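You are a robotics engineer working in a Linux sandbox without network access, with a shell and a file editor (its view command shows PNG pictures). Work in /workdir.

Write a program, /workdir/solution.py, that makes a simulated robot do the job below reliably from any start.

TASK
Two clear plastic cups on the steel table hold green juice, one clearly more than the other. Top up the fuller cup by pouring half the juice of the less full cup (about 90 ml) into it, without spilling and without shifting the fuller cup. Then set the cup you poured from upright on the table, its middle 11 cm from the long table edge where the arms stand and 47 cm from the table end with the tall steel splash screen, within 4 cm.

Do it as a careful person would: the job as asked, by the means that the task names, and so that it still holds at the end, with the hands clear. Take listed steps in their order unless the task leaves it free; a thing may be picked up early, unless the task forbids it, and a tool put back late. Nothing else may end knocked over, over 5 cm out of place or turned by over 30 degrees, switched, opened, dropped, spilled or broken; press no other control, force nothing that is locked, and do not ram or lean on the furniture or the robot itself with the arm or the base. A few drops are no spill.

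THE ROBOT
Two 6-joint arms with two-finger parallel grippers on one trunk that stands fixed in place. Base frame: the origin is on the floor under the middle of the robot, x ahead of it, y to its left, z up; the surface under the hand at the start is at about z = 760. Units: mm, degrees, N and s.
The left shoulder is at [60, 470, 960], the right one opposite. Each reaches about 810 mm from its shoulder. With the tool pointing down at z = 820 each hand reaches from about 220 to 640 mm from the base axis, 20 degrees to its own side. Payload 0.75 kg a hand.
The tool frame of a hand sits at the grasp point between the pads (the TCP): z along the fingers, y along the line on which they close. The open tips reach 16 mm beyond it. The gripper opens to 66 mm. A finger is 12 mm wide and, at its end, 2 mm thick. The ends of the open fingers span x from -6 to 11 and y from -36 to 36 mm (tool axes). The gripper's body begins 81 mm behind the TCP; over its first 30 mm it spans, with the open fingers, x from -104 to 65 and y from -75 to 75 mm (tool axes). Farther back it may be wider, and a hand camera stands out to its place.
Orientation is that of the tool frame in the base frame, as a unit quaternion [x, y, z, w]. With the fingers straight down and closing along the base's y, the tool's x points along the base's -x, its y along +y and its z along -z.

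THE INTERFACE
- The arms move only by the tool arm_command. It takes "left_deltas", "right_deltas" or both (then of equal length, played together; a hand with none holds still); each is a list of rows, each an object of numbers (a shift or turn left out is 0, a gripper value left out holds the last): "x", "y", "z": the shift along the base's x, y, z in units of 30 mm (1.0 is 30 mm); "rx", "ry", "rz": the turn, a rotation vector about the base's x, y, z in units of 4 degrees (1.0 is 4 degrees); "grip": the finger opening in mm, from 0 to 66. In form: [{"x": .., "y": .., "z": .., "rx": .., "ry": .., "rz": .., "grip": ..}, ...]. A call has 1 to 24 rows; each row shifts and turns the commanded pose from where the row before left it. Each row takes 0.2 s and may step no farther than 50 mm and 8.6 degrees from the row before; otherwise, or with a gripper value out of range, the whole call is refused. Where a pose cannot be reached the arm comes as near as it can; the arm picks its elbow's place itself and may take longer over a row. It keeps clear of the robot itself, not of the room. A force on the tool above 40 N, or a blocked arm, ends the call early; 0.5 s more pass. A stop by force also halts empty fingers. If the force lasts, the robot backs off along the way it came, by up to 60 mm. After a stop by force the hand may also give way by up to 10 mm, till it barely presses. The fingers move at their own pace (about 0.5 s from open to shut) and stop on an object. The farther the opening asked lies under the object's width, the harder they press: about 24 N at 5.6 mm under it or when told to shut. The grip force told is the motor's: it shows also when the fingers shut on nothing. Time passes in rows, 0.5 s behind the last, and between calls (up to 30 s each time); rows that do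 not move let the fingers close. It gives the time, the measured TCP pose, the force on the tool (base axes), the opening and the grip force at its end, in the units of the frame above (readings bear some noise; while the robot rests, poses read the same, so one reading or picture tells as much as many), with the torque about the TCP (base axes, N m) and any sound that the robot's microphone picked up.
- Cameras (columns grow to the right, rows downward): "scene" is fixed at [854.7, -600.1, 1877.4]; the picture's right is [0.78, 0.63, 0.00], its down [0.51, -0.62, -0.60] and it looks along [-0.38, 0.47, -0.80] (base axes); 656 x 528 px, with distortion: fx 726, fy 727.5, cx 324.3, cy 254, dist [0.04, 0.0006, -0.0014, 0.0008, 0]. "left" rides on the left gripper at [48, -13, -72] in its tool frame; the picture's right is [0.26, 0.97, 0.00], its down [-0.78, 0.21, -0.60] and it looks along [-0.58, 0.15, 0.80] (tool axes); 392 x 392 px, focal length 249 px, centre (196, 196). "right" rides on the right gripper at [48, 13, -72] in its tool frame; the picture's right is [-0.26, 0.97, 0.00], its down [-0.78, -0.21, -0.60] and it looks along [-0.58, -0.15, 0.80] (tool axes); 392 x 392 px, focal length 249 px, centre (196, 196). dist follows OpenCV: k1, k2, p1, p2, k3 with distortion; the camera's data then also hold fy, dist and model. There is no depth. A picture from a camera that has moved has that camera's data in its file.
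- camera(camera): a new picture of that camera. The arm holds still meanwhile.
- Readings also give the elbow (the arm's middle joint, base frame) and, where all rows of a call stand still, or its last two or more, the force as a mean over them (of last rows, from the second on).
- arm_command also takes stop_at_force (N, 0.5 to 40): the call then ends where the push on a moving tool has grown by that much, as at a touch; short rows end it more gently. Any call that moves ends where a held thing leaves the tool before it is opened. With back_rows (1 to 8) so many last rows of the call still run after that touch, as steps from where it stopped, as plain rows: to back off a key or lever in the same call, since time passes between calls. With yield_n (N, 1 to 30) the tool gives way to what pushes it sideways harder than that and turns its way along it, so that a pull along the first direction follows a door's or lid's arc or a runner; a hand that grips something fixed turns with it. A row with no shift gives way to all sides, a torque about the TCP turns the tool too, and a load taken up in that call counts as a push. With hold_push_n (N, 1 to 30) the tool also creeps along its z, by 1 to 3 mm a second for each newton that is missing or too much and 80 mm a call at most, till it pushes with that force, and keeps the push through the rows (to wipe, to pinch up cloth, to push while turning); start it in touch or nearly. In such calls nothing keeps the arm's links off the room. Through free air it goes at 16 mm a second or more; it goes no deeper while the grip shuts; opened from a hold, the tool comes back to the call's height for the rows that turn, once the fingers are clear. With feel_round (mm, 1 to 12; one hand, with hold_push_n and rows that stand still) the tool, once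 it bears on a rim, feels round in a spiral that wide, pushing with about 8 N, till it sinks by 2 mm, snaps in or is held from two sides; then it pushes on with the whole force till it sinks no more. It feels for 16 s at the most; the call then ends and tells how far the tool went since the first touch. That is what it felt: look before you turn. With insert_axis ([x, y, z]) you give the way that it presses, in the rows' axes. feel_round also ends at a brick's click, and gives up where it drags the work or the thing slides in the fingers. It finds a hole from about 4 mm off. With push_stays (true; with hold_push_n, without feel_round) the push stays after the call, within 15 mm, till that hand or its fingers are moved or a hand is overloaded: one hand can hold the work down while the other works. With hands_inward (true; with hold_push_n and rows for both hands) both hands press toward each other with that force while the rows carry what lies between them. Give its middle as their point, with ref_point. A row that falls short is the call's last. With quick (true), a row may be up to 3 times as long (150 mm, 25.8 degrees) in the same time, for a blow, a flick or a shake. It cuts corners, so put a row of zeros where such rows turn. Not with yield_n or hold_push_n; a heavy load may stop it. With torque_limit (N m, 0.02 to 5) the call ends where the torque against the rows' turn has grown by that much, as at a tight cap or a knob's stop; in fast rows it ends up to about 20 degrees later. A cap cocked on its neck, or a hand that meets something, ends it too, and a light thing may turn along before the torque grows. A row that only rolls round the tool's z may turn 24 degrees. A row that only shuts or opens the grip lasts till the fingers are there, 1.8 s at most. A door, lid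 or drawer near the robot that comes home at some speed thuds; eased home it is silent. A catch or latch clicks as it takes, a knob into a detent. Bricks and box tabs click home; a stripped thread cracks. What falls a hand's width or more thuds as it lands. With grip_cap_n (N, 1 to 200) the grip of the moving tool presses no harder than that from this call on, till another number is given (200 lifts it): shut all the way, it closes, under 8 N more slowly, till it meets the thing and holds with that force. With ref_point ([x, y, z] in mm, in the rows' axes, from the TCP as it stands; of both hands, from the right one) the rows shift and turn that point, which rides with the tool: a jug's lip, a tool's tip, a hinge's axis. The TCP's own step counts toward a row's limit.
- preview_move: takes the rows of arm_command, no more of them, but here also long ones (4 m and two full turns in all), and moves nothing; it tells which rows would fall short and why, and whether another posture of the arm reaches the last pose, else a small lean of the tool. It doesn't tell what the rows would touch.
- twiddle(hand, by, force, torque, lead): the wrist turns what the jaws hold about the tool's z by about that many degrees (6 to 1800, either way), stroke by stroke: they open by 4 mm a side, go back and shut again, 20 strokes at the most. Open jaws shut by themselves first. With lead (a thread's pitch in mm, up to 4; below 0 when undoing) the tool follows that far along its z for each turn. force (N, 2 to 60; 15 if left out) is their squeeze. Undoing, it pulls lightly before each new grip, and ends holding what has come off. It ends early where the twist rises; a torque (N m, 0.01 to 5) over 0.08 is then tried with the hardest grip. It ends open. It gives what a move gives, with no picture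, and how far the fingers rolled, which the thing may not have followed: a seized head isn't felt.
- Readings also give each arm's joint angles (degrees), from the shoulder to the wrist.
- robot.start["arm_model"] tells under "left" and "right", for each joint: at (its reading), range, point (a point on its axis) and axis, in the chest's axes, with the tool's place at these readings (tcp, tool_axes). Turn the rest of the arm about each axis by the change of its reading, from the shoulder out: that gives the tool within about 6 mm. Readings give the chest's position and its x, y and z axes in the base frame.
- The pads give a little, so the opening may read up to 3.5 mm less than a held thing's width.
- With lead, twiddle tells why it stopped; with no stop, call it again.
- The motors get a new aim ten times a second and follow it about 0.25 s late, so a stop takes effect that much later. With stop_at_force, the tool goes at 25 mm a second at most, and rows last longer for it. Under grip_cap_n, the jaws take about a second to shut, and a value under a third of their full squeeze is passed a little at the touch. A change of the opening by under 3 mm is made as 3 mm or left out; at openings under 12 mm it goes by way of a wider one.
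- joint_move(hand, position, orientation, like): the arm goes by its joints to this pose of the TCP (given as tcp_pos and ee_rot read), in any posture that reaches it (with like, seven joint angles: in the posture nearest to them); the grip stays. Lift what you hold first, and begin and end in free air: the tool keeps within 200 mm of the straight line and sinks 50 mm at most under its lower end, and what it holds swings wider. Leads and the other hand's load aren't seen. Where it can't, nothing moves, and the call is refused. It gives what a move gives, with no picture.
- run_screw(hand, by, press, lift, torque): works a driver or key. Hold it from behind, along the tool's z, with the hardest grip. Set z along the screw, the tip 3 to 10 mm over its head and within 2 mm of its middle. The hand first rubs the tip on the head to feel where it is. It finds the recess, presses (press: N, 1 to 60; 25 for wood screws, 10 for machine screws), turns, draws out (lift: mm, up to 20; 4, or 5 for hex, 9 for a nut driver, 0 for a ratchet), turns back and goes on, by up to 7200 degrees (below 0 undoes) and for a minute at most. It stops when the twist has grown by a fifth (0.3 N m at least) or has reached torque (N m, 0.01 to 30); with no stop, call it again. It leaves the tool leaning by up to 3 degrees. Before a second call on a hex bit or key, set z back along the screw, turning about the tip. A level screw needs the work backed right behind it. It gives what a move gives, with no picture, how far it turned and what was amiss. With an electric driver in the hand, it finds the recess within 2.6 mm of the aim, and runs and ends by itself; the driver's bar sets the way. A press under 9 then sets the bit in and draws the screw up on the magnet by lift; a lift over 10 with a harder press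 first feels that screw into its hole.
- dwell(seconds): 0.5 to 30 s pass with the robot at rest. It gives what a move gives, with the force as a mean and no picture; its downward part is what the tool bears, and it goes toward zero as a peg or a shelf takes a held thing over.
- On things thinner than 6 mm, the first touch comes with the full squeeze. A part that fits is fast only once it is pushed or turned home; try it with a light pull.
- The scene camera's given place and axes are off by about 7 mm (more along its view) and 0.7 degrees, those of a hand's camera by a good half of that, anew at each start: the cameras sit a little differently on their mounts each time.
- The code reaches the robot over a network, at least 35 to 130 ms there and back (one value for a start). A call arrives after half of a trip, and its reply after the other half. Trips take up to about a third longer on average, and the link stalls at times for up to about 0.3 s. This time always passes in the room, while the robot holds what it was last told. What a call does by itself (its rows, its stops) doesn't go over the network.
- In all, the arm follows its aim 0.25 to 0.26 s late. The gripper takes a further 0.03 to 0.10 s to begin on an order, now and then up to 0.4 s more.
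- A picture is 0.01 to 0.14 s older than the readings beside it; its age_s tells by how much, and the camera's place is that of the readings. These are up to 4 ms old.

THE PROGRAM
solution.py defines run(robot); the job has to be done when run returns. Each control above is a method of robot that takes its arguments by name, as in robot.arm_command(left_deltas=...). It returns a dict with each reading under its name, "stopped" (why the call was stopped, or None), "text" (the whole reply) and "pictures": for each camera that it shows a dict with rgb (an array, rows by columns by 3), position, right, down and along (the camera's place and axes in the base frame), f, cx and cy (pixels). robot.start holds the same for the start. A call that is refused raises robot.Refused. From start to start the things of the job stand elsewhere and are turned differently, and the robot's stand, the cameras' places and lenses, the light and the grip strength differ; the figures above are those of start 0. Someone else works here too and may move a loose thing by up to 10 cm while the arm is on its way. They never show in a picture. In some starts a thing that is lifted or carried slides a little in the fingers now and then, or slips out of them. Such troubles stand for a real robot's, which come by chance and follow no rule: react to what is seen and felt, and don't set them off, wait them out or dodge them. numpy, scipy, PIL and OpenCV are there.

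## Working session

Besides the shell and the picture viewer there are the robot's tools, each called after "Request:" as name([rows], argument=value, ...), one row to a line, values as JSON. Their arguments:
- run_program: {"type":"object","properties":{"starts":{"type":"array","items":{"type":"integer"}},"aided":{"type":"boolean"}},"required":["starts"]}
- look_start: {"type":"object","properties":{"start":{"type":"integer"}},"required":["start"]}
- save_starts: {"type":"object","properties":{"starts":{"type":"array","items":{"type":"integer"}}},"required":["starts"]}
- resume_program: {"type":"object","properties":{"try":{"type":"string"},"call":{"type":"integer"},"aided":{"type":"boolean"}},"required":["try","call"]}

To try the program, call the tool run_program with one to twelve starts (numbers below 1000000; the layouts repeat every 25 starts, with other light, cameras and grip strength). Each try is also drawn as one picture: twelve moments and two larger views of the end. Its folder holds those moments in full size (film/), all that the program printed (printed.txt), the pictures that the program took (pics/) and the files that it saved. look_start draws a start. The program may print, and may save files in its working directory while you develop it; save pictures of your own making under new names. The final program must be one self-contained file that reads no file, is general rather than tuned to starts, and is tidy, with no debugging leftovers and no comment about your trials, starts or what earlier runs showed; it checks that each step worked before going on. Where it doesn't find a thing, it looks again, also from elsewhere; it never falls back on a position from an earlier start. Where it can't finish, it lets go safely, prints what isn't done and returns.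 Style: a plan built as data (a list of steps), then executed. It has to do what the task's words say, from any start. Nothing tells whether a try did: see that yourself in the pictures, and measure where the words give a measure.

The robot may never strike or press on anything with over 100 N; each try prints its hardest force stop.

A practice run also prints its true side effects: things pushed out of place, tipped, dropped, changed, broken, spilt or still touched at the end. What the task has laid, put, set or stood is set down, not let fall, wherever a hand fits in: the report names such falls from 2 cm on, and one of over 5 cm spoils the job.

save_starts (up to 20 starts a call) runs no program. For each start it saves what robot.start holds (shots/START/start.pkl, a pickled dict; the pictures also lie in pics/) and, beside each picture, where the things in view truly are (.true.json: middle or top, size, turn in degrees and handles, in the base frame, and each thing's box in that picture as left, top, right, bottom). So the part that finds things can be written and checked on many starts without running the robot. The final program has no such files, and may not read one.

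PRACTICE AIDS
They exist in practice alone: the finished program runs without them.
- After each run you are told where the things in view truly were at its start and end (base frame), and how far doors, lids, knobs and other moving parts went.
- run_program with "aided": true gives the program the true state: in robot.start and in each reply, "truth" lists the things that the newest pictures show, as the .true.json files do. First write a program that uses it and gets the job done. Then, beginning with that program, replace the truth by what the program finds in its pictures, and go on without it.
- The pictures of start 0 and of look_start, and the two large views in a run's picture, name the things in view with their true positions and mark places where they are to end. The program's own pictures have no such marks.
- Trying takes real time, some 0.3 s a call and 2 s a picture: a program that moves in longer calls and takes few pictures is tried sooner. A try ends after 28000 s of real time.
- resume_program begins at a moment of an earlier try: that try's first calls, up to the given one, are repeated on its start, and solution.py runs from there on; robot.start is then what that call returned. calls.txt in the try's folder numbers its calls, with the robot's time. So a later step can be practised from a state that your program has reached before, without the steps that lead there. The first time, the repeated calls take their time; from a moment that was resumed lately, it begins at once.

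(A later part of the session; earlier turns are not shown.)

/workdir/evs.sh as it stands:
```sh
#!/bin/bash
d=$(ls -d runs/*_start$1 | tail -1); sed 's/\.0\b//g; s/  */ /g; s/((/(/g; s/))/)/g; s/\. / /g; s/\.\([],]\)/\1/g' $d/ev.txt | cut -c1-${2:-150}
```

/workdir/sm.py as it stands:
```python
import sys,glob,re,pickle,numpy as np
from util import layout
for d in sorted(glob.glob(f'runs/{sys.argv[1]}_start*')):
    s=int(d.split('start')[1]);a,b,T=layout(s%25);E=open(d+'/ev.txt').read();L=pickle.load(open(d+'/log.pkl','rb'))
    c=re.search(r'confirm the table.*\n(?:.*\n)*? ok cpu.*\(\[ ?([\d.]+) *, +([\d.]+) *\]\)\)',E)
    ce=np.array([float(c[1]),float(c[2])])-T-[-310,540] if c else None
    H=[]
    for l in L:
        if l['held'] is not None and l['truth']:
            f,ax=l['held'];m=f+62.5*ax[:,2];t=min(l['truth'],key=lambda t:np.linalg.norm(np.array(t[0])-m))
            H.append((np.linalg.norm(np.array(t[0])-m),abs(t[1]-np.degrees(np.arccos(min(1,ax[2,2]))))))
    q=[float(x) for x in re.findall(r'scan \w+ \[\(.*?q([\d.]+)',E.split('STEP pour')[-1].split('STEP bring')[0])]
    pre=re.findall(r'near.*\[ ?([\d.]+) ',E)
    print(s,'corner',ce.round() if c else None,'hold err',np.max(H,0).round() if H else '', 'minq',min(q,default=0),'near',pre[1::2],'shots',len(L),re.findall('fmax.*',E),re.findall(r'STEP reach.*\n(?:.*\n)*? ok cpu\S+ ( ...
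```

```bash
cd /workdir && ls && wc -l src/*.py && python3 sm.py 010; ./evs.sh 310
```

```text
dbg.py
dev_tail.py
e1.py
e2.py
e3.py
e4.py
ed.py
evs.sh
fits.pkl
fr.py
kin.py
lib0.py
pics
runs
search.py
shots
sm.py
solution.py
src
src_old
start0
summ.py
t1.py
t10.py
t2.py
t3.py
t4.py
t5.py
t6.py
t7.py
t8.py
t9.py
util.py
v.py
   57 src/a_head.py
   62 src/b_view.py
  139 src/c_fit.py
   82 src/d_find.py
  161 src/e_kin.py
  195 src/f_room.py
  154 src/g_sight.py
   39 src/h_table.py
  268 src/i_job.py
  421 src/j_pour.py
 1578 total
301 corner [ 6. -3.] hold err [7. 1.] minq 0.44 near ['76.2'] shots 35 ['fmax 28'] ["('right', (-30.0), 'pitch 33')"]
304 corner [ 2. -2.] hold err [9. 2.] minq 0.75 near ['77.'] shots 25 ['fmax 29'] ["('right', (60.0), 'pitch 33')"]
305 corner [-1. -2.] hold err [9. 1.] minq 0.8 near ['67.8'] shots 26 ['fmax 25'] ["('right', (60.0), 'pitch 33')"]
310 corner [20. 12.] hold err [22.  4.] minq 0.76 near ['73.8'] shots 31 ['fmax 28'] ["('right', (-45.0), 'pitch 33')"]
312 corner [ 4. -5.] hold err [8. 3.] minq 0.69 near ['80.7'] shots 27 ['fmax 30'] ["('right', (45.0), 'pitch 33')"]
316 corner [ 9. -6.] hold err [7. 3.] minq 0.83 near ['81.'] shots 25 ['fmax 24'] ["('right', (-45.0), 'pitch 33')"]
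317 corner [ 3. -6.] hold err [11.  8.] minq 0.65 near ['74.1'] shots 28 ['fmax 28'] ["('left', (75.0), 'pitch 33')"]
319 corner [ 3. -0.] hold err [23.  8.] minq 0.47 near ['60.7', '67.2'] shots 30 ['fmax 36'] ["('left', (75.0), 'pitch 33')"]
322 corner [4. 7.] hold err [6. 4.] minq 0.75 near ['81.4'] shots 26 ['fmax 28'] ["('right', (-45.0), 'pitch 42')"]
323 corner [4. 8.] hold err [5. 2.] minq 0.84 near ['86.4'] shots 26 ['fmax 25'] ["('right', (-60.0), 'pitch 42')"]
 shot 0 left t0 [([408, 51, 823], 0), ([477, -117, 823], 0)]
 shot 1 right t0 [([408, 51, 823], 0), ([477, -117, 823], 0)]
 shot 2 scene t0 [([408, 51, 823], 0), ([477, -117, 823], 0)]
STEP find the table t0
 shot 3 left t7 [([408, 51, 823], 0), ([477, -117, 823], 0)]
 shot 4 left t16 [([408, 51, 823], 0), ([477, -117, 823], 0)]
 ok cpu2.5 [([276, 525]), ([288, 519])]
STEP find the cups t16
 scan left []
 scan right [([ 454.2, -129.8, 847 ]), 'L74.5 q0.90'), ([395.4, 39.6, 852.5]), 'L52.1 q0.58')]
 scan scene [([427.2, 36.4, 871.6]), 'L51.5 q0.95'), ([ 500 , -129.8, 877.9]), 'L73.1 q0.74')]
 shot 5 left t31 [([408, 51, 823], 0), ([477, -117, 823], 0)]
 scan left [([ 484.3, -156.3, 854.2]), 'L81.9 q0.75'), ([415.3, 25.5, 844.5]), 'L60.1 q0.61')]
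 shot 6 right t43 [([408, 51, 823], 0), ([477, -117, 823], 0)]
 scan right [([422.1, 38.8, 851.3]), 'L52.1 q0.97'), ([ 486.6, -130.5, 850.9]), 'L74.4 q0.76')]
 ok cpu13.9 
STEP confirm the table t43
 ok cpu0 ([([259.7, 551.8]), ([280.9, 551.4])], ([270.3, 551.6])
STEP reach t43
 shot 7 right t50 [([408, 51, 823], 0), ([477, -117, 823], 0)]
 scan right [([421.1, 40 , 851.4]), 'L52 q0.65')]
 ok cpu1.5 ('right', (-45), 'pitch 33')
STEP grasp t50
 shot 8 right t54 [([408, 51, 823], 0), ([477, -117, 823], 0)]
 near [-0.2 0.2 -0.3] [75.4 19 0 46.8 74.4]
 near [-0.3 0.3 -0.3] [73.8 18.2 0 40.1 74.4]
 ok cpu0.2 5.3
STEP lift t58
 ok cpu0 
STEP carry t63
 shot 9 left t67 [([409, 59, 857], 4), ([477, -117, 823], 0)]
 scan left [([ 504.7, -153.7, 841 ]), 'L103.4 q0.48')]
 shot 10 left t67 [([409, 59, 858], 4), ([477, -117, 823], 0)]
 scan left [([ 505 , -154 , 841.5]), 'L102.6 q0.49')]
FAILED the fuller cup is not seen where it was
STEP carry t67
 shot 11 left t77 [([409, 60, 861], 5), ([477, -117, 823], 0)]
 scan left [([ 484.3, -105.4, 838 ]), 'L74.4 q0.90')]
 shot 12 left t80 [([409, 60, 862], 5), ([477, -117, 823], 0)]
 scan left [([ 468.6, -112.3, 844 ]), 'L74.1 q0.95')]
 ok cpu1.6 Way(merit=(33.63880306007712), room=(35.01036054324739), heading=(-60), height=30, bow=0)
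STEP pour t84
 shot 13 left t85 [([398, 10, 850], 4), ([477, -117, 823], 0)]
 scan left [([ 473.9, -115 , 849.4]), 'L74.1 q0.93')]
 held [409.6 -2.8 853.3] tilt 0.1 ([-12.8, 13 , -2.1]), 'a17 d3.9 L52.6 q0.53') gap 4.9 poured 0
 shot 14 left t90 [([414, -8, 888], 27), ([477, -117, 823], 0)]
 scan left [([ 473.9, -115.6, 849.3]), 'L74 q0.93')]
 held [417.3 -16.5 891 ] tilt 24.6 ([-3.9, 9 , -3.4]), 'a8 d2.5 L50.8 q0.67') gap 4.9 poured 0
 held [417.3 -16.5 891 ] tilt 24.6 ([-3.9, 9 , -3.4]), 'a8 d2.5 L50.8 q0.67') gap 4.9 poured 0
 shot 15 left t94 [([433, -32, 916], 45), ([477, -117, 823], 0)]
 scan left [([ 473.8, -116 , 849.1]), 'L74.1 q0.81')]
 held [429.2 -36.8 917.6] tilt 44.3 ([-2.6, -2.3, -4.8]), 'a5 d2.7 L49.1 q0.78') gap 4.9 poured 0
 held [429.2 -36.8 917.6] tilt 44.3 ([-2.6, -2.3, -4.8]), 'a5 d2.7 L49.1 q0.78') gap 4.9 poured 0
 shot 16 left t102 [([432, -31, 926], 57), ([477, -117, 823], 0)]
 scan left [([ 473.5, -115.7, 849.6]), 'L74 q0.82')]
 held [427.1 -34.5 925.9] tilt 57.5 ([-0.3, -1.7, -2.7]), 'a2 d1.1 L43.4 q0.70') gap 4.9 poured -0
 shot 17 left t105 [([434, -30, 927], 60), ([477, -117, 823], 0)]
 scan left [([ 473.6, -115.7, 849.6]), 'L74 q0.80')]
 held [428.4 -34.3 927.2] tilt 59.8 ([-0.2, -2.2, -3 ]), 'a2 d1.1 L41.9 q0.71') gap 4.9 poured -0
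 shot 18 left t108 [([432, -32, 925], 62), ([477, -117, 823], 0)]
 scan left [([ 473.5, -114.3, 850.1]), 'L74.7 q0.76')]
 held [426.7 -35.6 926 ] tilt 61.7 ([ 0.2, -1.1, -3.6]), 'a3 d1.1 L41.5 q0.73') gap 4.9 poured 3
 shot 19 left t111 [([435, -31, 930], 63), ([477, -117, 823], 0)]
 scan left [([ 473.6, -114 , 850.2]), 'L75.5 q0.79')]
 held [429.9 -34.7 930.5] tilt 63.5 ([-0.1, -0.2, -2.9]), 'a3 d1.2 L38.7 q0.78') gap 4.9 poured 7
 shot 20 left t114 [([434, -32, 928], 65), ([477, -117, 823], 0)]
 scan left [([ 473.6, -113.3, 850.4]), 'L79.1 q0.77')]
 held [428.9 -36 930.5] tilt 65.6 ([-0.5, 0.6, -3.9]), 'a4 d1.4 L30.9 q0.78') gap 4.9 poured 23
 shot 21 left t117 [([433, -31, 928], 68), ([477, -117, 823], 0)]
 scan left [([ 473.6, -113.3, 850.5]), 'L83.3 q0.76')]
 held [428.2 -35.3 930 ] tilt 68 ([-0.1, 1.1, -4.2]), 'a4 d1.3 L19.9 q0.73') gap 4.8 poured 43
 shot 22 left t120 [([435, -33, 930], 69), ([477, -117, 823], 0)]
 scan left [([ 473.9, -114 , 849.8]), 'L87.2 q0.79')]
 held [429.6 -37.4 931.9] tilt 69.5 ([ 0.4, -0.1, -4.7]), 'a5 d1.2 L9.3 q0.76') gap 4.8 poured 62
 shot 23 left t123 [([434, -33, 932], 71), ([477, -117, 823], 0)]
 scan left [([ 473.9, -114.8, 849.4]), 'L90.3 q0.79')]
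 held [429.1 -37.6 934.6] tilt 71.4 ([ 0.4, 0.8, -5 ]), 'a5 d1.2 L-1.8 q0.75') gap 4.8 poured 78
 shot 24 left t126 [([434, -33, 931], 72), ([477, -117, 823], 0)]
 scan left [([ 473.9, -114 , 849.9]), 'L92.2 q0.81')]
 held [428.9 -37.1 934 ] tilt 71.8 ([ 0.4, 0.7, -5.1]), 'a5 d1.2 L-9.4 q0.71') gap 4.8 poured 87
 shot 25 left t128 [([434, -33, 928], 72), ([477, -117, 823], 0)]
 scan left [([ 473.8, -114.5, 849.6]), 'L92.7 q0.81')]
 held [429 -38.1 930.8] tilt 72.1 ([-0 , 1.6, -4.4]), 'a5 d1.3 L-8 q0.70') gap 4.6 poured 89
 shot 26 left t130 [([434, -34, 928], 72), ([477, -117, 823], 0)]
 scan left [([ 473.9, -113.4, 850.1]), 'L93.9 q0.82')]
 ok cpu11.5 
STEP check the pour t140
 shot 27 left t140 [([412, 5, 864], 2), ([477, -117, 823], 0)]
 scan left [([ 473.8, -114.9, 849.5]), 'L93.9 q0.95')]
 held [408.4 -1.4 854.5] tilt 0.4 ([ -6.6, -10.7, 3.2]), 'a8 d1.5 L20.1 q0.63') gap 4.6 poured 96
 ok cpu1.2 
STEP bring t140
 ok cpu0 Way(merit=(40.637040126425276), room=42, heading=(-15), height=30, bow=0)
STEP set down t145
 shot 28 left t148 [([380, 102, 857], 2), ([477, -117, 823], 0)]
 held [381.2 83 853.9] tilt 0.6 ([-10.6, 18.1, 1.6]), 'a6 d1.5 L24.9 q0.69') gap 4.6 poured 96
 low 20 [381 81.7 780.6] [2.8, 4.5, 5.4]
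 shot 29 left t150 [([387, 92, 847], 1), ([477, -117, 823], 0)]
 held [380.8 81.5 843.1] tilt 0.2 ([-1.6, 11.1, 2.5]), 'a1 d0.8 L24.8 q0.79') gap 4.6 poured 96
 low 13 [380.9 81.8 771.7] [12.1, 25.6, -2.2]
 low 9 [381.1 80.4 769.2] [12.6, 23.3, -2.6]
 low 6 [383.3 81.6 769.1] [13.1, 22.9, -3.1]
 low 3 [382.3 79.5 764.2] [1.4, 4.5, 4.5]
 low 0 [382 79 758.1] [-3.1, -5.8, 4.6]
 low -3 [381.9 78.7 757 ] [-7.3, -12.7, 2.9]
 low -6 [383.4 82.7 756.5] [0, 1, 6.5]
 low -9 [384 83.8 757 ] [-4.3, -6.3, 7.8]
 low -12 [384.2 84.7 756.8] [1.5, 3.9, 14.7]
 ok cpu1 
STEP check the place t165
 shot 30 left t169 [([387, 83, 823], 0), ([477, -117, 823], 0)]
 scan left [([377.7, 85.7, 849.1]), 'L25.1 q0.98')]
 ok cpu0.6 
STEP clear the hands t169
 ok cpu0 
fmax 28
```

```bash
cd /workdir && cat src/a_head.py src/b_view.py src/c_fit.py src/d_find.py
```

```text
from functools import cached_property
from itertools import combinations, count, product
from typing import Callable, NamedTuple

import cv2
import numpy as np
from scipy.optimize import brentq, least_squares
from scipy.spatial.distance import cdist
from scipy.spatial.transform import Rotation

TABLE_Z = 760.0
UP = np.array([0.0, 0.0, 1.0])

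# The cup, in its own frame: origin in the middle of its foot, z along its axis.
CUP_H = 125.0
RIM_R, RIM_Z, BEAD = 45.5, 123.3, 3.5
WALL_R, JUICE_R, TAPER = 28.2, 29.0, 0.121


class Failed(Exception):
    """A step did not work."""


def rot(axis, degrees):
    """Rotation about "x", "y" or "z"; an array of angles gives an array of matrices."""
    angle = np.radians(np.asarray(degrees, float))
    k = "xyz".index(axis)
    i, j = (k + 1) % 3, (k + 2) % 3
    matrix = np.zeros(angle.shape + (3, 3))
    matrix[..., k, k] = 1
    matrix[..., i, i] = matrix[..., j, j] = np.cos(angle)
    matrix[..., j, i] = np.sin(angle)
    matrix[..., i, j] = -np.sin(angle)
    return matrix


def turn_of(matrix):
    return np.degrees(Rotation.from_matrix(matrix).as_rotvec())


def turned(vector):
    return cv2.Rodrigues(np.radians(np.asarray(vector, float)))[0]


def unit(v):
    return v / np.linalg.norm(v, axis=-1, keepdims=True)


def aligning(a, b):
    """The least rotation that takes direction a to direction b."""
    axis = np.cross(a, b)
    sine = np.linalg.norm(axis)
    return turned(axis / max(sine, 1e-12) * np.degrees(np.arctan2(sine, a @ b)))


def angle_between(a, b):
    return np.degrees(np.arccos(np.clip(unit(a) @ unit(b), -1, 1)))


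class View:
    """A picture with its camera."""

    def __init__(self, picture):
        self.rgb = np.asarray(picture["rgb"], np.float32)
        self.origin = np.array(picture["position"], float)
        axes = np.stack([picture["right"], picture["down"], picture["along"]], 1)
        self.axes = Rotation.from_matrix(axes).as_matrix()
        self.focal = np.array([picture["f"], picture.get("fy", picture["f"])])
        self.centre = np.array([picture["cx"], picture["cy"]]) - 0.5
        self.dist = np.array(picture.get("dist", np.zeros(5)), float)
        red, green, blue = np.moveaxis(self.rgb, 2, 0)
        self.white = 0.6 * blue + 0.4 * red
        self.light = green
        self.green = green - 0.5 * (red + blue)

    @cached_property
    def cues(self):
        """Three images from 0 to 1: thin bright lines, edges of juice, and juice."""
        def smooth(image, sigma):
            return cv2.GaussianBlur(image, (0, 0), sigma)

        def slope(image):
            image = smooth(image, 0.8)
            return np.hypot(cv2.Sobel(image, -1, 1, 0), cv2.Sobel(image, -1, 0, 1)) / 8

        bright = cv2.morphologyEx(smooth(self.white, 0.6), cv2.MORPH_TOPHAT, np.ones((7, 7), np.uint8))
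        juice = np.clip((smooth(self.green, 1.0) - 12) / 10, 0, 1) * (self.light > self.rgb[..., 0])
        edges = np.maximum(slope(self.green), 0.8 * slope(self.light)) * cv2.dilate(juice, np.ones((3, 3), np.uint8))
        return smooth(np.clip((bright - 4) / 25, 0, 1), 1.0), smooth(np.clip((edges - 1.5) / 5, 0, 1), 1.0), juice

    def project(self, points):
        local = (points - self.origin) @ self.axes
        depth = np.maximum(local[..., 2], 1.0)
        x, y = local[..., 0] / depth, local[..., 1] / depth
        k1, k2, p1, p2, k3 = self.dist
        r2 = np.minimum(x * x + y * y, 2.0)
        gain = 1 + r2 * (k1 + r2 * (k2 + r2 * k3))
        bent = np.stack([x * gain + 2 * p1 * x * y + p2 * (r2 + 2 * x * x),
                         y * gain + 2 * p2 * x * y + p1 * (r2 + 2 * y * y)], -1)
        return bent * self.focal + self.centre

    def scale(self, points):
        """Pixels per millimetre at these points."""
        return self.focal[0] / np.maximum((points - self.origin) @ self.axes[:, 2], 1.0)

    def aside(self, a, b):
        """How far two points are apart across the line of sight."""
        return np.linalg.norm(np.cross(a - b, unit(b - self.origin)))

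    def inside(self, pixels, margin=2):
        height, width = self.rgb.shape[:2]
        return np.all((pixels >= margin) & (pixels <= [width - 1 - margin, height - 1 - margin]), -1)

    @staticmethod
    def sample(image, pixels):
        flat = pixels.reshape(-1, pixels.shape[-2], 2).astype(np.float32)
        parts = [cv2.remap(image, part[..., 0], part[..., 1], cv2.INTER_LINEAR, borderMode=cv2.BORDER_REPLICATE)
                 for part in np.array_split(flat, 1 + len(flat) // 30000)]
        return np.concatenate(parts).reshape(pixels.shape[:-1])


class Cup:
    """A cup's foot, its axis, and the height on the axis at which the juice stands."""

    def __init__(self, foot, axis=UP, level=60.0):
        self.foot, self.axis, self.level = np.array(foot, float), unit(np.array(axis, float)), float(level)
        self.axes = aligning(UP, self.axis)

    def points(self, radius, angle, height):
        local = np.stack(np.broadcast_arrays(radius * np.cos(angle), radius * np.sin(angle), height), -1)
        return self.foot + local @ self.axes.T

    @property
    def mouth(self):
        return self.foot + CUP_H * self.axis

    def shore(self, angle, up):
        """Height of the juice's edge on the wall, where its surface is square to up."""
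        n = up @ self.axes
        side = n[0] * np.cos(angle) + n[1] * np.sin(angle)
        return (n[2] * self.level - JUICE_R * side) / np.maximum(n[2] + TAPER * side, 0.02)

    def facing(self, eye):
        """Middle and half width of the angles at which the wall's outside faces the eye."""
        x, y, z = (eye - self.foot) @ self.axes
        return np.arctan2(y, x), np.arccos(np.clip((WALL_R + TAPER * z) / max(np.hypot(x, y), 1e-6), -1, 1))


RIM, WALL, FOOT, SHORE_NEAR, SHORE_FAR = range(5)


def outline_samples(cup, view, up, with_juice=True):
    """Kind, angle and height of points on the lines that the cup shows in this view."""
    middle, half = cup.facing(view.origin)
    ring = np.linspace(-np.pi, np.pi, 72, endpoint=False)
    samples = [(RIM, middle + a, RIM_Z) for a in ring]
    if half > 0.5:
        samples += [(WALL, middle + side * half, z) for side in (-1, 1) for z in np.linspace(12, 104, 14)]
        samples += [(FOOT, middle + a, 1.0) for a in ring[::2] if abs(a) < half - 0.1]
    if with_juice:
        for a in ring:
            z = cup.shore(middle + a, up)
            if 5 < z < CUP_H - 8 and abs(abs(a) - half) > 0.12:
                samples.append((SHORE_NEAR if abs(a) < half else SHORE_FAR, middle + a, z))
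    kind, angle, height = np.array(samples).T
    return kind.astype(int), angle, height


def outline_points(cup, up, kind, angle, height):
    wet = kind >= SHORE_NEAR
    height = np.where(wet, cup.shore(angle, up), height)
    radius = np.where(kind == RIM, RIM_R, np.where(wet, JUICE_R, WALL_R) + TAPER * height)
    return cup.points(radius, angle, height)


def line_strengths(view, cup, up, samples, reach, step=0.25):
    """How much the picture looks like each line, at offsets across it. Also the pixels and normals."""
    kind, angle, height = samples
    points = outline_points(cup, up, *samples)
    pixels = view.project(points)
    ahead = outline_points(cup, up, kind, angle + 0.01 * (kind != WALL), height + 0.5 * (kind == WALL))
    along = unit(view.project(ahead) - pixels + 1e-9)
    normal = along[:, ::-1] * [1, -1]
    inward = view.project(cup.points(0.0, 0.0, cup.level)) - pixels
    normal *= np.where(np.sum(normal * inward, 1) < 0, -1, 1)[:, None]
    offsets = np.arange(-reach, reach + 0.01, step)
    across = pixels[:, None] + offsets[:, None] * normal[:, None]

    def beside(image, gap):
        at = across + (np.reshape(gap, (-1, 1)) * normal)[:, None]
        return sum(view.sample(image, at + k * along[:, None]) for k in (-1.0, 0.0, 1.0)) / 3

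    half_bead = np.where(kind == RIM, 0.5 * BEAD * view.scale(points), 0.3)
    gap = half_bead + 1.3
    crest = (beside(view.white, 0.5 * half_bead) + beside(view.white, -0.5 * half_bead)) / 2
    a, b = beside(view.white, gap), beside(view.white, -gap)
    ridge = crest - (a + b) / 2 - 0.3 * np.abs(a - b)
    inner, outer = beside(view.light, 1.2), beside(view.light, -1.2)
    green_in, green_out = beside(view.green, 1.2), beside(view.green, -1.2)
    on_juice = np.clip((green_in - 10) / 10, 0, 1)
    near = (inner - outer) * on_juice * np.clip((green_out - 6) / 8, 0, 1) * (outer > 0.55 * inner)
    far = (green_in - green_out + 0.4 * np.maximum(inner - outer, 0)) * on_juice
    strength = np.where((kind < SHORE_NEAR)[:, None], ridge, np.where((kind == SHORE_NEAR)[:, None], near, far))
    return np.maximum(strength, 0) * view.inside(across, 3), offsets, pixels, normal


def fit_cup(view, guess, up=None, loose=(30.0, 6.0, 30.0), reaches=(5, 4, 3, 2, 2, 1.5), with_juice=True):
    """Pull a cup's outline onto the picture. With no up, the cup stands upright in truth.

    loose tells how far off the guess may be in place, lean and level.
    The result carries support: for each kind of line, the share that was found.
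    """
    spread = np.repeat(loose, (3, 2, 1))

    def varied(x):
        axis = guess.axes @ np.array([np.radians(x[3]), np.radians(x[4]), 1.0])
        return Cup(guess.foot + x[:3] + 90 * (guess.axis - unit(axis)), axis, guess.level + x[5])

    def plumb(cup):
        return cup.axis if up is None else up

    x = np.zeros(6)
    for reach in reaches:
        cup = varied(x)
        samples = outline_samples(cup, view, plumb(cup), with_juice)
        strength, offsets, pixels, normal = line_strengths(view, cup, plumb(cup), samples, reach + 1)
        peak = (strength >= np.roll(strength, 1, 1)) & (strength >= np.roll(strength, -1, 1))
        peak[:, [0, -1]] = False
        best = np.argmax(peak * np.sqrt(strength) * np.exp(-0.5 * (offsets / reach) ** 2), 1)
        rows = np.arange(len(best))
        found = strength[rows, best] * peak[rows, best]
        target = pixels + offsets[best][:, None] * normal
        weight = np.sqrt(np.clip((found - 2) / 12, 0, 1))
        scatter = max(0.35, reach / 5)

        def misfit(x):
            cup = varied(x)
            return np.sum((view.project(outline_points(cup, plumb(cup), *samples)) - target) * normal, 1)

        error = misfit(x)
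        slopes = np.stack([(misfit(x + 0.05 * e) - error) / 0.05 for e in np.eye(6)], 1)
        step = np.zeros(6)
        for softness in (4, 2, 1, 1, 1, 1):
            w = (weight / scatter) ** 2 / (1 + ((error + slopes @ step) / (1.5 * softness * scatter)) ** 2) ** 2
            normal_matrix = slopes.T @ (w[:, None] * slopes) + np.diag(spread ** -2.0)
            step = -np.linalg.solve(normal_matrix, slopes.T @ (w * error) + x / spread ** 2)
        x = x + step
    cup = varied(x)
    hit = (found > 4) & (np.abs(misfit(x)) < 0.8)
    kinds = samples[0] == np.arange(5)[:, None]
    shown = np.maximum((kinds & view.inside(pixels, 5)).sum(1), 0.65 * kinds.sum(1))
    cup.support = np.minimum((kinds & hit).sum(1) / np.maximum(shown, 8), 1)
    middle, half = cup.facing(view.origin)
    side, height = grid([-1, 1], np.linspace(20, 120, 8)).T
    beside = view.project(cup.points(WALL_R + 9 + TAPER * height, middle + side * max(half, 1.2), height))
    cup.apart = 1 - view.sample(view.cues[2], beside[None]).mean()
    cup.doubt = np.sqrt(np.diag(np.linalg.inv(normal_matrix)))
    return cup


def juice_height(view, cup, up):
    """The level at which the juice's edge fits the picture best."""
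    levels = np.arange(10.0, 114.0, 1.5)
    middle, half = cup.facing(view.origin)
    level, side = grid(levels, np.linspace(-np.pi, np.pi, 30, endpoint=False)).T
    stack = Cup(cup.foot, cup.axis)
    stack.level = level
    height = stack.shore(middle + side, up)
    kind = np.where(np.abs(side) < half, SHORE_NEAR, SHORE_FAR)
    strength = line_strengths(view, stack, up, (kind, middle + side, height), 0.5, 0.5)[0].max(1)
    strength = np.minimum(strength, 40) * (height > 3) * (height < CUP_H - 6)
    return levels[np.argmax(strength.reshape(len(levels), -1).sum(1))]


def likeness(view, guess, shifts, levels, up):
    """For each shift of the guess: how much the picture shows a rim over juice, and at which level."""
    ring = np.linspace(0, 2 * np.pi, 32, endpoint=False)

    def mean_on(image, points):
        pixels = view.project(points + shifts[:, None])
        return (view.sample(image, pixels) * view.inside(pixels)).mean(1)

    ridges, juice_edges, juice = view.cues
    scores = []
    for level in levels:
        height = np.clip(Cup(guess.foot, guess.axis, level).shore(ring, up), 0, CUP_H)
        shore = guess.points(JUICE_R + TAPER * height, ring, height)
        surface = 0.7 * shore[::4] + 0.3 * shore.mean(0)
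        scores.append(mean_on(juice, surface) * (0.2 + mean_on(juice_edges, shore)))
    scores = np.array(scores)
    rim = mean_on(ridges, guess.points(RIM_R, ring, RIM_Z))
    return scores.max(0) * (0.2 + rim), np.asarray(levels)[scores.argmax(0)]


def quality(cup):
    """About 1 for a cup with juice seen whole, under 0.4 for anything else."""
    rim, wall, foot, near, far = cup.support
    return (0.4 * rim + 0.05 * wall + 0.15 * foot + 0.15 * near + 0.25 * far) * min(1.0, 0.3 + cup.apart)


def search_cups(view, guess, shifts, levels, tries, up=None, loose=(12.0, 4.0, 30.0)):
    """Cups with juice at the guess moved by any of the shifts, the best first."""
    plumb = guess.axis if up is None else up
    wet = guess.points(12.0, np.arange(4) * np.pi / 2, 0.6 * np.min(levels))
    pixels = view.project(wet + shifts[:, None])
    shifts = shifts[(view.sample(view.cues[2], pixels).max(1) > 0.3) | (len(levels) < 4)]
    if len(shifts) == 0:
        return []
    scores, best_levels = likeness(view, guess, shifts, levels, plumb)
    places = view.project(guess.mouth + shifts)
    cups = []
    for _ in range(tries):
        k = np.argmax(scores)
        if scores[k] <= 0.03:
            break
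        start = Cup(guess.foot + shifts[k], guess.axis, best_levels[k])
        scores[np.linalg.norm(places - places[k], axis=1) < 9 * view.scale(start.mouth)] = 0
        cup = fit_cup(view, start, up, loose)
        if quality(cup) > 0.25 and len(levels) > 1:
            level = juice_height(view, cup, cup.axis if up is None else up)
            if abs(level - cup.level) > 2.5:
                cup = fit_cup(view, Cup(cup.foot, cup.axis, level), up, loose, (3, 2, 2, 1.5))
        cups.append(cup)
    distinct = []
    for cup in sorted(cups, key=quality, reverse=True):
        if all(np.linalg.norm(cup.mouth - other.mouth) > 70 for other in distinct):
            distinct.append(cup)
    return distinct


def grid(*axes):
    return np.stack(np.meshgrid(*axes, indexing="ij"), -1).reshape(-1, len(axes))


def standing_cups(view, middle, span, tries):
    """Cups with juice that stand on the table within span of middle."""
    step = 2.0 / view.scale(np.array([*middle[:2], TABLE_Z + 90])).clip(0.45, 1.0)
    shifts = grid(np.arange(-span[0], span[0], step), np.arange(-span[1], span[1], step), [0.0])
    cups = search_cups(view, Cup([*middle[:2], TABLE_Z]), shifts, np.arange(24.0, 112.0, 5.0), tries)
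    return [cup for cup in cups if quality(cup) > 0.4 and abs(cup.foot[2] - TABLE_Z) < 35 and cup.level < 108]
```

```bash
cd /workdir && cat src/e_kin.py src/f_room.py
```

```text
SIDES = ("left", "right")
SHOULDER = {"left": np.array([60.0, 470.0, 960.0]), "right": np.array([60.0, -470.0, 960.0])}
UPPER_ARM, FOREARM, HAND, ELBOW_OFFSET = 305.9, 300.0, 199.8, 11.31
JOINT_SIGNS = {"left": np.array([-1, 1, 1, -1, 1, -1]), "right": np.ones(6)}

# Balls that cover a hand: x, y, z in its tool frame, and radius.
HAND_BALLS = np.array([(2, y, z, r) for y, z, r in [(28, 6, 12), (34, -22, 17), (40, -54, 24), (50, -100, 33)]
                       for y in (-y, y)]
                      + [(0, 0, -105, 36), (46, 0, -84, 24), (-45, 0, -112, 26), (-80, 0, -104, 36),
                         (0, 0, -150, 44), (0, 0, -200, 50)], float)
FINGER_BALLS = 6


def arm_pose(side, q):
    """Elbow, wrist, TCP and tool axes for joint angles q, or for rows of them."""
    q = np.asarray(q, float)
    base = rot("z", q[..., 0])
    elbow = SHOULDER[side] + UPPER_ARM * (base @ rot("y", q[..., 1] + ELBOW_OFFSET))[..., 2]
    forearm = base @ rot("y", q[..., 1] + q[..., 2])
    wrist = elbow + FOREARM * forearm[..., 2]
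    tool = forearm @ rot("z", q[..., 3]) @ rot("y", q[..., 4]) @ rot("z", q[..., 5])
    return elbow, wrist, wrist + HAND * tool[..., 2], tool


def joints_for(side, tcp, tool):
    """Joint angles for a pose of the tool, or for rows of them. Out of reach, the elbow is straight."""
    x, y, z = np.moveaxis(tcp - HAND * tool[..., 2] - SHOULDER[side], -1, 0)
    cosine = np.clip((x * x + y * y + z * z - UPPER_ARM ** 2 - FOREARM ** 2) / (2 * UPPER_ARM * FOREARM), -1, 1)
    bend = np.arccos(cosine)
    lift = np.arctan2(np.hypot(x, y), z) - np.arctan2(FOREARM * np.sin(bend), UPPER_ARM + FOREARM * cosine)
    heading, lift, bend = np.degrees([np.arctan2(y, x), lift, bend])
    m = np.swapaxes(rot("z", heading) @ rot("y", lift + bend), -1, -2) @ tool
    wrist = np.degrees([np.arctan2(m[..., 1, 2], m[..., 0, 2]), np.arccos(np.clip(m[..., 2, 2], -1, 1)),
                        np.arctan2(m[..., 2, 1], -m[..., 2, 0])])
    return np.stack([heading, lift - ELBOW_OFFSET, bend + ELBOW_OFFSET, *wrist], -1)


def joint_room(q):
    """How far the joints are from their limits and from stretched postures, weighed like millimetres."""
    _, shoulder, elbow, roll, pitch, spin = np.moveaxis(q, -1, 0)
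    return np.min([3 * (70 - shoulder), 3 * (shoulder + 60), 1.7 * (elbow - 35), 3 * (150 - elbow),
                   3 * (165 - np.abs(roll)), 2.5 * (pitch - 15), 5 * (124 - pitch), 3 * (171 - np.abs(spin))], 0)


def arm_balls(side, q):
    """Centres and radii of balls that cover the arm, the fingers' first."""
    elbow, wrist, tcp, tool = arm_pose(side, q)
    hand = tcp[..., None, :] + HAND_BALLS[:, :3] @ np.swapaxes(tool, -1, -2)
    links = [elbow + share * (end - elbow) for end, shares in ((wrist, (0, 0.2, 0.4, 0.6, 0.8)), (SHOULDER[side], (0.3, 0.6)))
             for share in shares]
    return np.concatenate([hand, np.stack(links, -2)], -2), np.r_[HAND_BALLS[:, 3], [45.0] * len(links)]


def camera_mount(side):
    """Place and axes of a hand's camera in its tool frame."""
    sign = 1 if side == "left" else -1
    axes = np.array([[0.26 * sign, 0.97, 0], [-0.78, 0.21 * sign, -0.6], [-0.58, 0.15 * sign, 0.8]]).T
    return np.array([48.0, -13.0 * sign, -72.0]), Rotation.from_matrix(axes).as_matrix()


def between(a, b, steps):
    return np.linspace(np.asarray(a, float), np.asarray(b, float), steps)


class Arm:
    """One arm. Its joint angles are true ones: the readings plus the offsets found by calibration."""

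    def __init__(self, robot, side, readings):
        self.robot, self.side, self.readings = robot, side, readings
        self.offsets = np.zeros(6)
        self.resync()

    def __getitem__(self, name):
        return self.readings[f"{self.side}_{name}"]

    @property
    def read_joints(self):
        return np.delete(self["joint angles"], 2) * JOINT_SIGNS[self.side]

    @property
    def joints(self):
        return self.read_joints + self.offsets

    @property
    def pose(self):
        return arm_pose(self.side, self.joints)[2:]

    def resync(self):
        """Take the commanded pose to be the one that leaves the arm at rest where it is."""
        self.trim, self.lean = np.zeros(6), np.zeros(6)
        self.aim = arm_pose(self.side, self.command_for(self.read_joints))[2:]

    def command_for(self, q):
        """What to command so that the soft joints, with their sag and friction, get to the readings q."""
        reach = (306 * np.sin(np.radians(q[1] + ELBOW_OFFSET)) + 200 * np.sin(np.radians(q[1] + q[2]))) / 400
        sag = np.array([0, -1.5 * reach, -0.25, 0, 0, 0])
        friction = np.array([0.18, 0.25 + 0.9 * abs(reach), 0.48, 0.2, 0.27, 0.24])
        return q + sag + self.trim + friction * self.lean

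    def send(self, rows):
        self.readings.update(self.robot.arm_command(**{f"{self.side}_deltas": rows}))
        if self.readings["stopped"]:
            self.resync()
            raise Failed(f"the {self.side} arm was stopped: {self.readings['stopped']}")

    def grip(self, opening):
        self.send([{"grip": float(opening)}, {}])

    def play(self, path, rest=0):
        """One row for each posture of the path, then rows of rest."""
        rows, at = [], self.read_joints
        for q in np.asarray(path) - self.offsets:
            moves = np.abs(q - at) > np.where((q - at) * self.lean < 0, [0.2, 0.3, 0.3, 0.4, 0.4, 0.4], 0.05)
            self.lean = np.where(moves, np.sign(q - at), self.lean)
            at = np.where(moves, q, at)
            tcp, tool = arm_pose(self.side, self.command_for(at))[2:]
            shift, turn = tcp - self.aim[0], turn_of(tool @ self.aim[1].T)
            parts = 1 + int(max(np.linalg.norm(shift) / 48, np.linalg.norm(turn) / 8.3))
            steps = np.r_[shift / 30, turn / 4] / parts
            rows += [dict(zip(("x", "y", "z", "rx", "ry", "rz"), map(float, steps)))] * parts
            self.aim = tcp, tool
        rows += [{}] * rest
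        for chunk in np.array_split(np.arange(len(rows)), 1 + (len(rows) - 1) // 24):
            self.send([rows[k] for k in chunk])
        short = at - self.read_joints
        if np.abs(short).max() > 6:
            self.resync()
            raise Failed(f"the {self.side} arm fell short of its aim")
        return short

    def follow(self, path, pace=(28.0, 5.0), within=None, rest=0):
        """Go along a dense path of postures, at most so many mm and degrees a row, easing in and out.

        With within (mm), go on correcting till the tool is that near the path's end.
        """
        path = np.vstack([self.joints, path])
        _, _, tcp, tool = arm_pose(self.side, path)
        turns = np.linalg.norm(turn_of(tool[1:] @ np.swapaxes(tool[:-1], 1, 2)), axis=1)
        cost = np.max([np.linalg.norm(np.diff(tcp, axis=0), axis=1) / pace[0], turns / pace[1],
                       np.abs(np.diff(path, axis=0)).max(1) / (1.6 * pace[1])], 0)
        done = np.r_[0, np.cumsum(cost + 1e-9)]
        rows = int(np.ceil(done[-1] + min(2.0, done[-1])))
        speeds = np.minimum(np.minimum(np.arange(rows) + 1, rows - np.arange(rows)), 3)
        marks = np.cumsum(speeds) / speeds.sum() * done[-1]
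        short = self.play(np.stack([np.interp(marks, done, column) for column in path.T], 1), rest)
        for _ in range(5):
            self.trim = np.clip(self.trim + 0.9 * np.clip(short, -0.8, 0.8), -2, 2)
            now, axes = self.pose
            miss = np.linalg.norm(now - tcp[-1]), np.linalg.norm(turn_of(axes @ tool[-1].T))
            if within is None or (miss[0] < within and miss[1] < 0.4 * within):
                break
            short = self.play(path[-1:])

    def straight(self, tcp, tool):
        """The postures along a straight line from here to a pose."""
        start, axes = self.pose
        shares = np.linspace(0, 1, 13)[1:, None]
        tools = Rotation.from_rotvec(np.radians(shares * turn_of(tool @ axes.T))).as_matrix() @ axes
        return joints_for(self.side, start + shares * (tcp - start), tools)


# What stands round the work place. Each is a rectangle, grown by a radius, with the height of its top:
# x from, x to, y from, y to, radius, top. x runs from the table's near edge, y from its end with the screen.
FIXTURES = np.array([
    (200, 370, -280, -266, 78, 955),      # juicer
    (315, 315, -273, -273, 38, 995),      # its chute
    (228, 250, -352, -195, 8, 940),       # its latches
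    (120, 200, -305, -240, 5, 845),       # its pulp box
    (435, 435, -626, -626, 50, 980),      # stack of cups
    (473, 473, -488, -488, 36, 912),      # pusher
    (567, 567, -742, -742, 65, 1000),     # straws
    (335, 345, -905, -868, 85, 995),      # jug
    (132, 132, -838, -838, 92, 830),      # cloth
    (0, 300, -1300, -1060, 10, 1230),     # sealer
    (0, 620, -12, 30, 5, 1310),           # splash screen
], float)
STAND = np.array([(-200, 200, -580, 580, 0, 862)], float)
# Where things may stand while the table's corner is not known, in the base frame.
UNSURVEYED = np.array([(240, 1000, -900, 900, 0, 900), (370, 1000, 100, 900, 0, 1000), (470, 1000, -900, 900, 0, 1000),
                       (240, 1000, 450, 900, 0, 1310), (240, 1000, -900, -400, 0, 1230)], float)
# The layer over the table in which a cup may stand anywhere.
CUP_LAYER = np.array([(200, 1000, -900, 900, 0, TABLE_Z + CUP_H)], float)

LIP = np.array([46.0, 0.0, CUP_H])
HEIGHTS = (30.0, 160.0)
STAND_OFF = 90.0
LEAST_ROOM, AMPLE = 3.0, 42.0
NO_BALLS = np.zeros((0, 3)), np.zeros(0)
CUP_BALLS = np.array([(0, 0, z, r) for z, r in [(24, 34), (52, 37), (78, 41), (98, 46)]], float)


def cup_block(place):
    return np.array([(place[0], place[0], place[1], place[1], 48, TABLE_Z + CUP_H)])


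def clearance(points, blocks):
    """Distance of each point from the nearest of the blocks."""
    p = points[..., None, :]
    dx = np.maximum(np.maximum(blocks[:, 0] - p[..., 0], p[..., 0] - blocks[:, 1]), 0)
    dy = np.maximum(np.maximum(blocks[:, 2] - p[..., 1], p[..., 1] - blocks[:, 3]), 0)
    aside, above = np.hypot(dx, dy) - blocks[:, 4], p[..., 2] - blocks[:, 5]
    return np.where((aside > 0) & (above > 0), np.hypot(aside, above), np.maximum(aside, above)).min(-1)


def ball_gap(a, b):
    """Least distance from a set of balls, or from each of several, to another set."""
    centres, radii = b[0].reshape(-1, 3), np.broadcast_to(b[1], b[0].shape[:-1]).ravel()
    gaps = (cdist(a[0].reshape(-1, 3), centres) - radii).min(1).reshape(a[0].shape[:-1])
    return (gaps - a[1]).min(-1)


def arm_room(side, q, blocks, cups=(), others=None):
    """How much room the arm has in each posture: to its limits, the table, blocks, cups and other balls."""
    centres, radii = arm_balls(side, q)
    every = np.vstack([blocks] + [cup_block(place) for place in cups])
    gaps = np.minimum(clearance(centres, every), centres[..., 2] - TABLE_Z) - radii
    room = np.minimum(joint_room(q), gaps.min(-1))
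    return room if others is None else np.minimum(room, ball_gap((centres, radii), others) - 15)


class Hold:
    """The pose of the tool in the frame of the cup it holds. The pinch is at -x, the pouring lip at +x."""

    def __init__(self, side, position, axes):
        self.side, self.position, self.axes = side, position, axes

    @classmethod
    def pinch(cls, side, flip, pitch):
        """Fingers astride the wall, leaning along it by pitch."""
        axes = rot("y", -7.0) @ rot("z", 90 * flip) @ np.diag([1.0, -1.0, -1.0]) @ rot("y", -pitch)
        return cls(side, np.array([-43.5, 5 * np.sign(axes[1, 2]), CUP_H - 14]), axes)

    def tool(self, foot, axes):
        return foot + axes @ self.position, axes @ self.axes

    def cup(self, tcp, tool):
        axes = tool @ self.axes.T
        return tcp - axes @ self.position, axes

    def joints(self, foot, axes, back=0.0):
        """The posture that holds the cup there, or that has drawn back from it by so much."""
        tcp, tool = self.tool(foot, axes)
        return joints_for(self.side, tcp - back * tool[..., 2], tool)

    def balls(self, foot, axes):
        """Balls that cover the arm and the cup."""
        centres, radii = arm_balls(self.side, self.joints(foot, axes))
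        cup = foot[..., None, :] + CUP_BALLS[:, :3] @ np.swapaxes(axes, -1, -2)
        return np.concatenate([centres, cup], -2), np.r_[radii, CUP_BALLS[:, 3]]

    def room(self, foot, axes, blocks, other_cup, pouring=False):
        """Room for the arm and the cup. While pouring, the cup itself keeps its own distance to the other."""
        cup = foot[..., None, :] + CUP_BALLS[:, :3] @ np.swapaxes(axes, -1, -2)
        near = blocks if pouring else np.vstack([blocks, cup_block(other_cup)])
        gaps = (clearance(cup, near) - CUP_BALLS[:, 3]).min(-1) + 10
        return np.minimum(gaps, arm_room(self.side, self.joints(foot, axes), blocks, [other_cup]))

    def standing_room(self, place, headings, blocks, other_cup):
        """Room for taking or leaving the cup on the table."""
        foot, axes = standing(place, headings)
        return np.minimum(self.room(foot, axes, blocks, other_cup),
                          arm_room(self.side, self.joints(foot, axes, STAND_OFF), blocks, [other_cup]))


def standing(place, heading, height=0.0):
    """Foot and axes of an upright cup, for one heading or several."""
    axes = rot("z", heading)
    return np.broadcast_to([place[0], place[1], TABLE_Z + height], axes.shape[:-1]), axes


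def pouring(target, heading, tilt, height=HEIGHTS[0]):
    """Foot and axes of the cup that pours into the one at target. Upright, its foot is at height."""
    heading, tilt = np.broadcast_arrays(heading, tilt)
    back = np.interp(tilt, [0, 45], [85, 17])
    over = np.interp(tilt, [0, 15, 45, 55, 70, 85], [height, max(height - 38, 44), 46, 36, 25, 20])
    axes = rot("z", heading) @ rot("y", tilt)
    lip = np.array([target[0], target[1], TABLE_Z + CUP_H]) + over[..., None] * UP - back[..., None] * rot("z", heading)[..., 0]
    return lip - axes @ LIP, axes


class Way(NamedTuple):
    """A carry at a height, bowed to one side, that ends at a heading; and the least room on it and after it."""

    merit: float
    room: float
    heading: float = 0.0
    height: float = HEIGHTS[0]
    bow: float = 0.0


NO_WAY = Way(-np.inf, -np.inf)
HEADINGS = np.arange(-180.0, 180.0, 15.0)
CARRIES = [(HEIGHTS[0], bow, abs(bow) / 30) for bow in (0, 40, -40, 90, -90)] + [(HEIGHTS[1], 0, 22)]


def carrying(start, heading, end, way):
    """Feet and axes along a carry."""
    shares = np.linspace(0, 1, 14)
    turn = (way.heading - heading + 180) % 360 - 180
    feet = between([*start[:2], TABLE_Z + way.height], [*end[:2], TABLE_Z + way.height], len(shares))
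    aside = np.cross(UP, feet[-1] - feet[0])
    feet += way.bow * np.sin(np.pi * shares)[:, None] * aside / max(np.linalg.norm(aside), 20)
    return feet, rot("z", heading + shares * turn)


def plan_carry(hold, start, heading, end, end_heading, receiver, blocks, end_room):
    """The best carry: low and straight if that leaves room. end_room is the room there at each of the heights."""
    best, turn = NO_WAY, abs((heading - end_heading + 180) % 360 - 180)
    for height, bow, cost in CARRIES:
        most, cost = min(end_room[HEIGHTS.index(height)], AMPLE), cost + 0.03 * turn
        if most - cost > best.merit:
            way = Way(0, 0, end_heading, height, bow)
            room = min(hold.room(*carrying(start, heading, end, way), blocks, receiver).min(), most)
            best = max(best, way._replace(merit=room - cost - 3 * max(12 - room, 0), room=room))
    return best


def plan_rest(hold, start, heading, goal, receiver, blocks):
    """The best way to take the held cup to the goal and leave it there."""
    room = hold.standing_room(goal, HEADINGS, blocks, receiver)
    return max(plan_carry(hold, start, heading, goal, HEADINGS[k], receiver, blocks, [room[k]] * 2)
               for k in np.argsort(-room)[:6])


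def plan_pour(hold, start, heading, goal, receiver, blocks):
    """The best way to take the held cup to the receiver, pour, and still get to the goal."""
    tilts = np.array([0, 20, 45, 58, 70, 80.0])[:, None]
    room = np.array([hold.room(*pouring(receiver, HEADINGS, tilts, height), blocks, receiver, True).min(0)
                     for height in HEIGHTS])
    best = NO_WAY
    for k in np.argsort(-room[0])[:6]:
        if min(room[0, k], AMPLE) < max(best.merit, 0):
            break
        beside = pouring(receiver, HEADINGS[k], 0.0)[0]
        there = plan_carry(hold, start, heading, beside, HEADINGS[k], receiver, blocks, room[:, k])
        back = plan_rest(hold, beside, HEADINGS[k], goal, receiver, blocks)
        least = min(there.room, back.room)
        best = max(best, there._replace(merit=least + there.merit - there.room + back.merit - back.room, room=least))
    return best


def plan_grasp(source, goal, receiver, blocks, plan_next):
    """The pinch and the heading that leave most room for all that follows, or None."""
    best, best_merit = None, -np.inf
    for side, flip, pitch in product(SIDES, (1, -1), (32, 42, 50)):
        hold = Hold.pinch(side, flip, pitch)
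        room = hold.standing_room(source, HEADINGS, blocks, receiver)
        for k in np.argsort(-room)[:5]:
            if room[k] > max(best_merit, LEAST_ROOM):
                way = plan_next(hold, source, HEADINGS[k], goal, receiver, blocks)
                merit = way.merit - max(0, way.room - room[k])
                if way.room > LEAST_ROOM and merit > best_merit:
                    best, best_merit = (hold, HEADINGS[k]), merit
    return best
```

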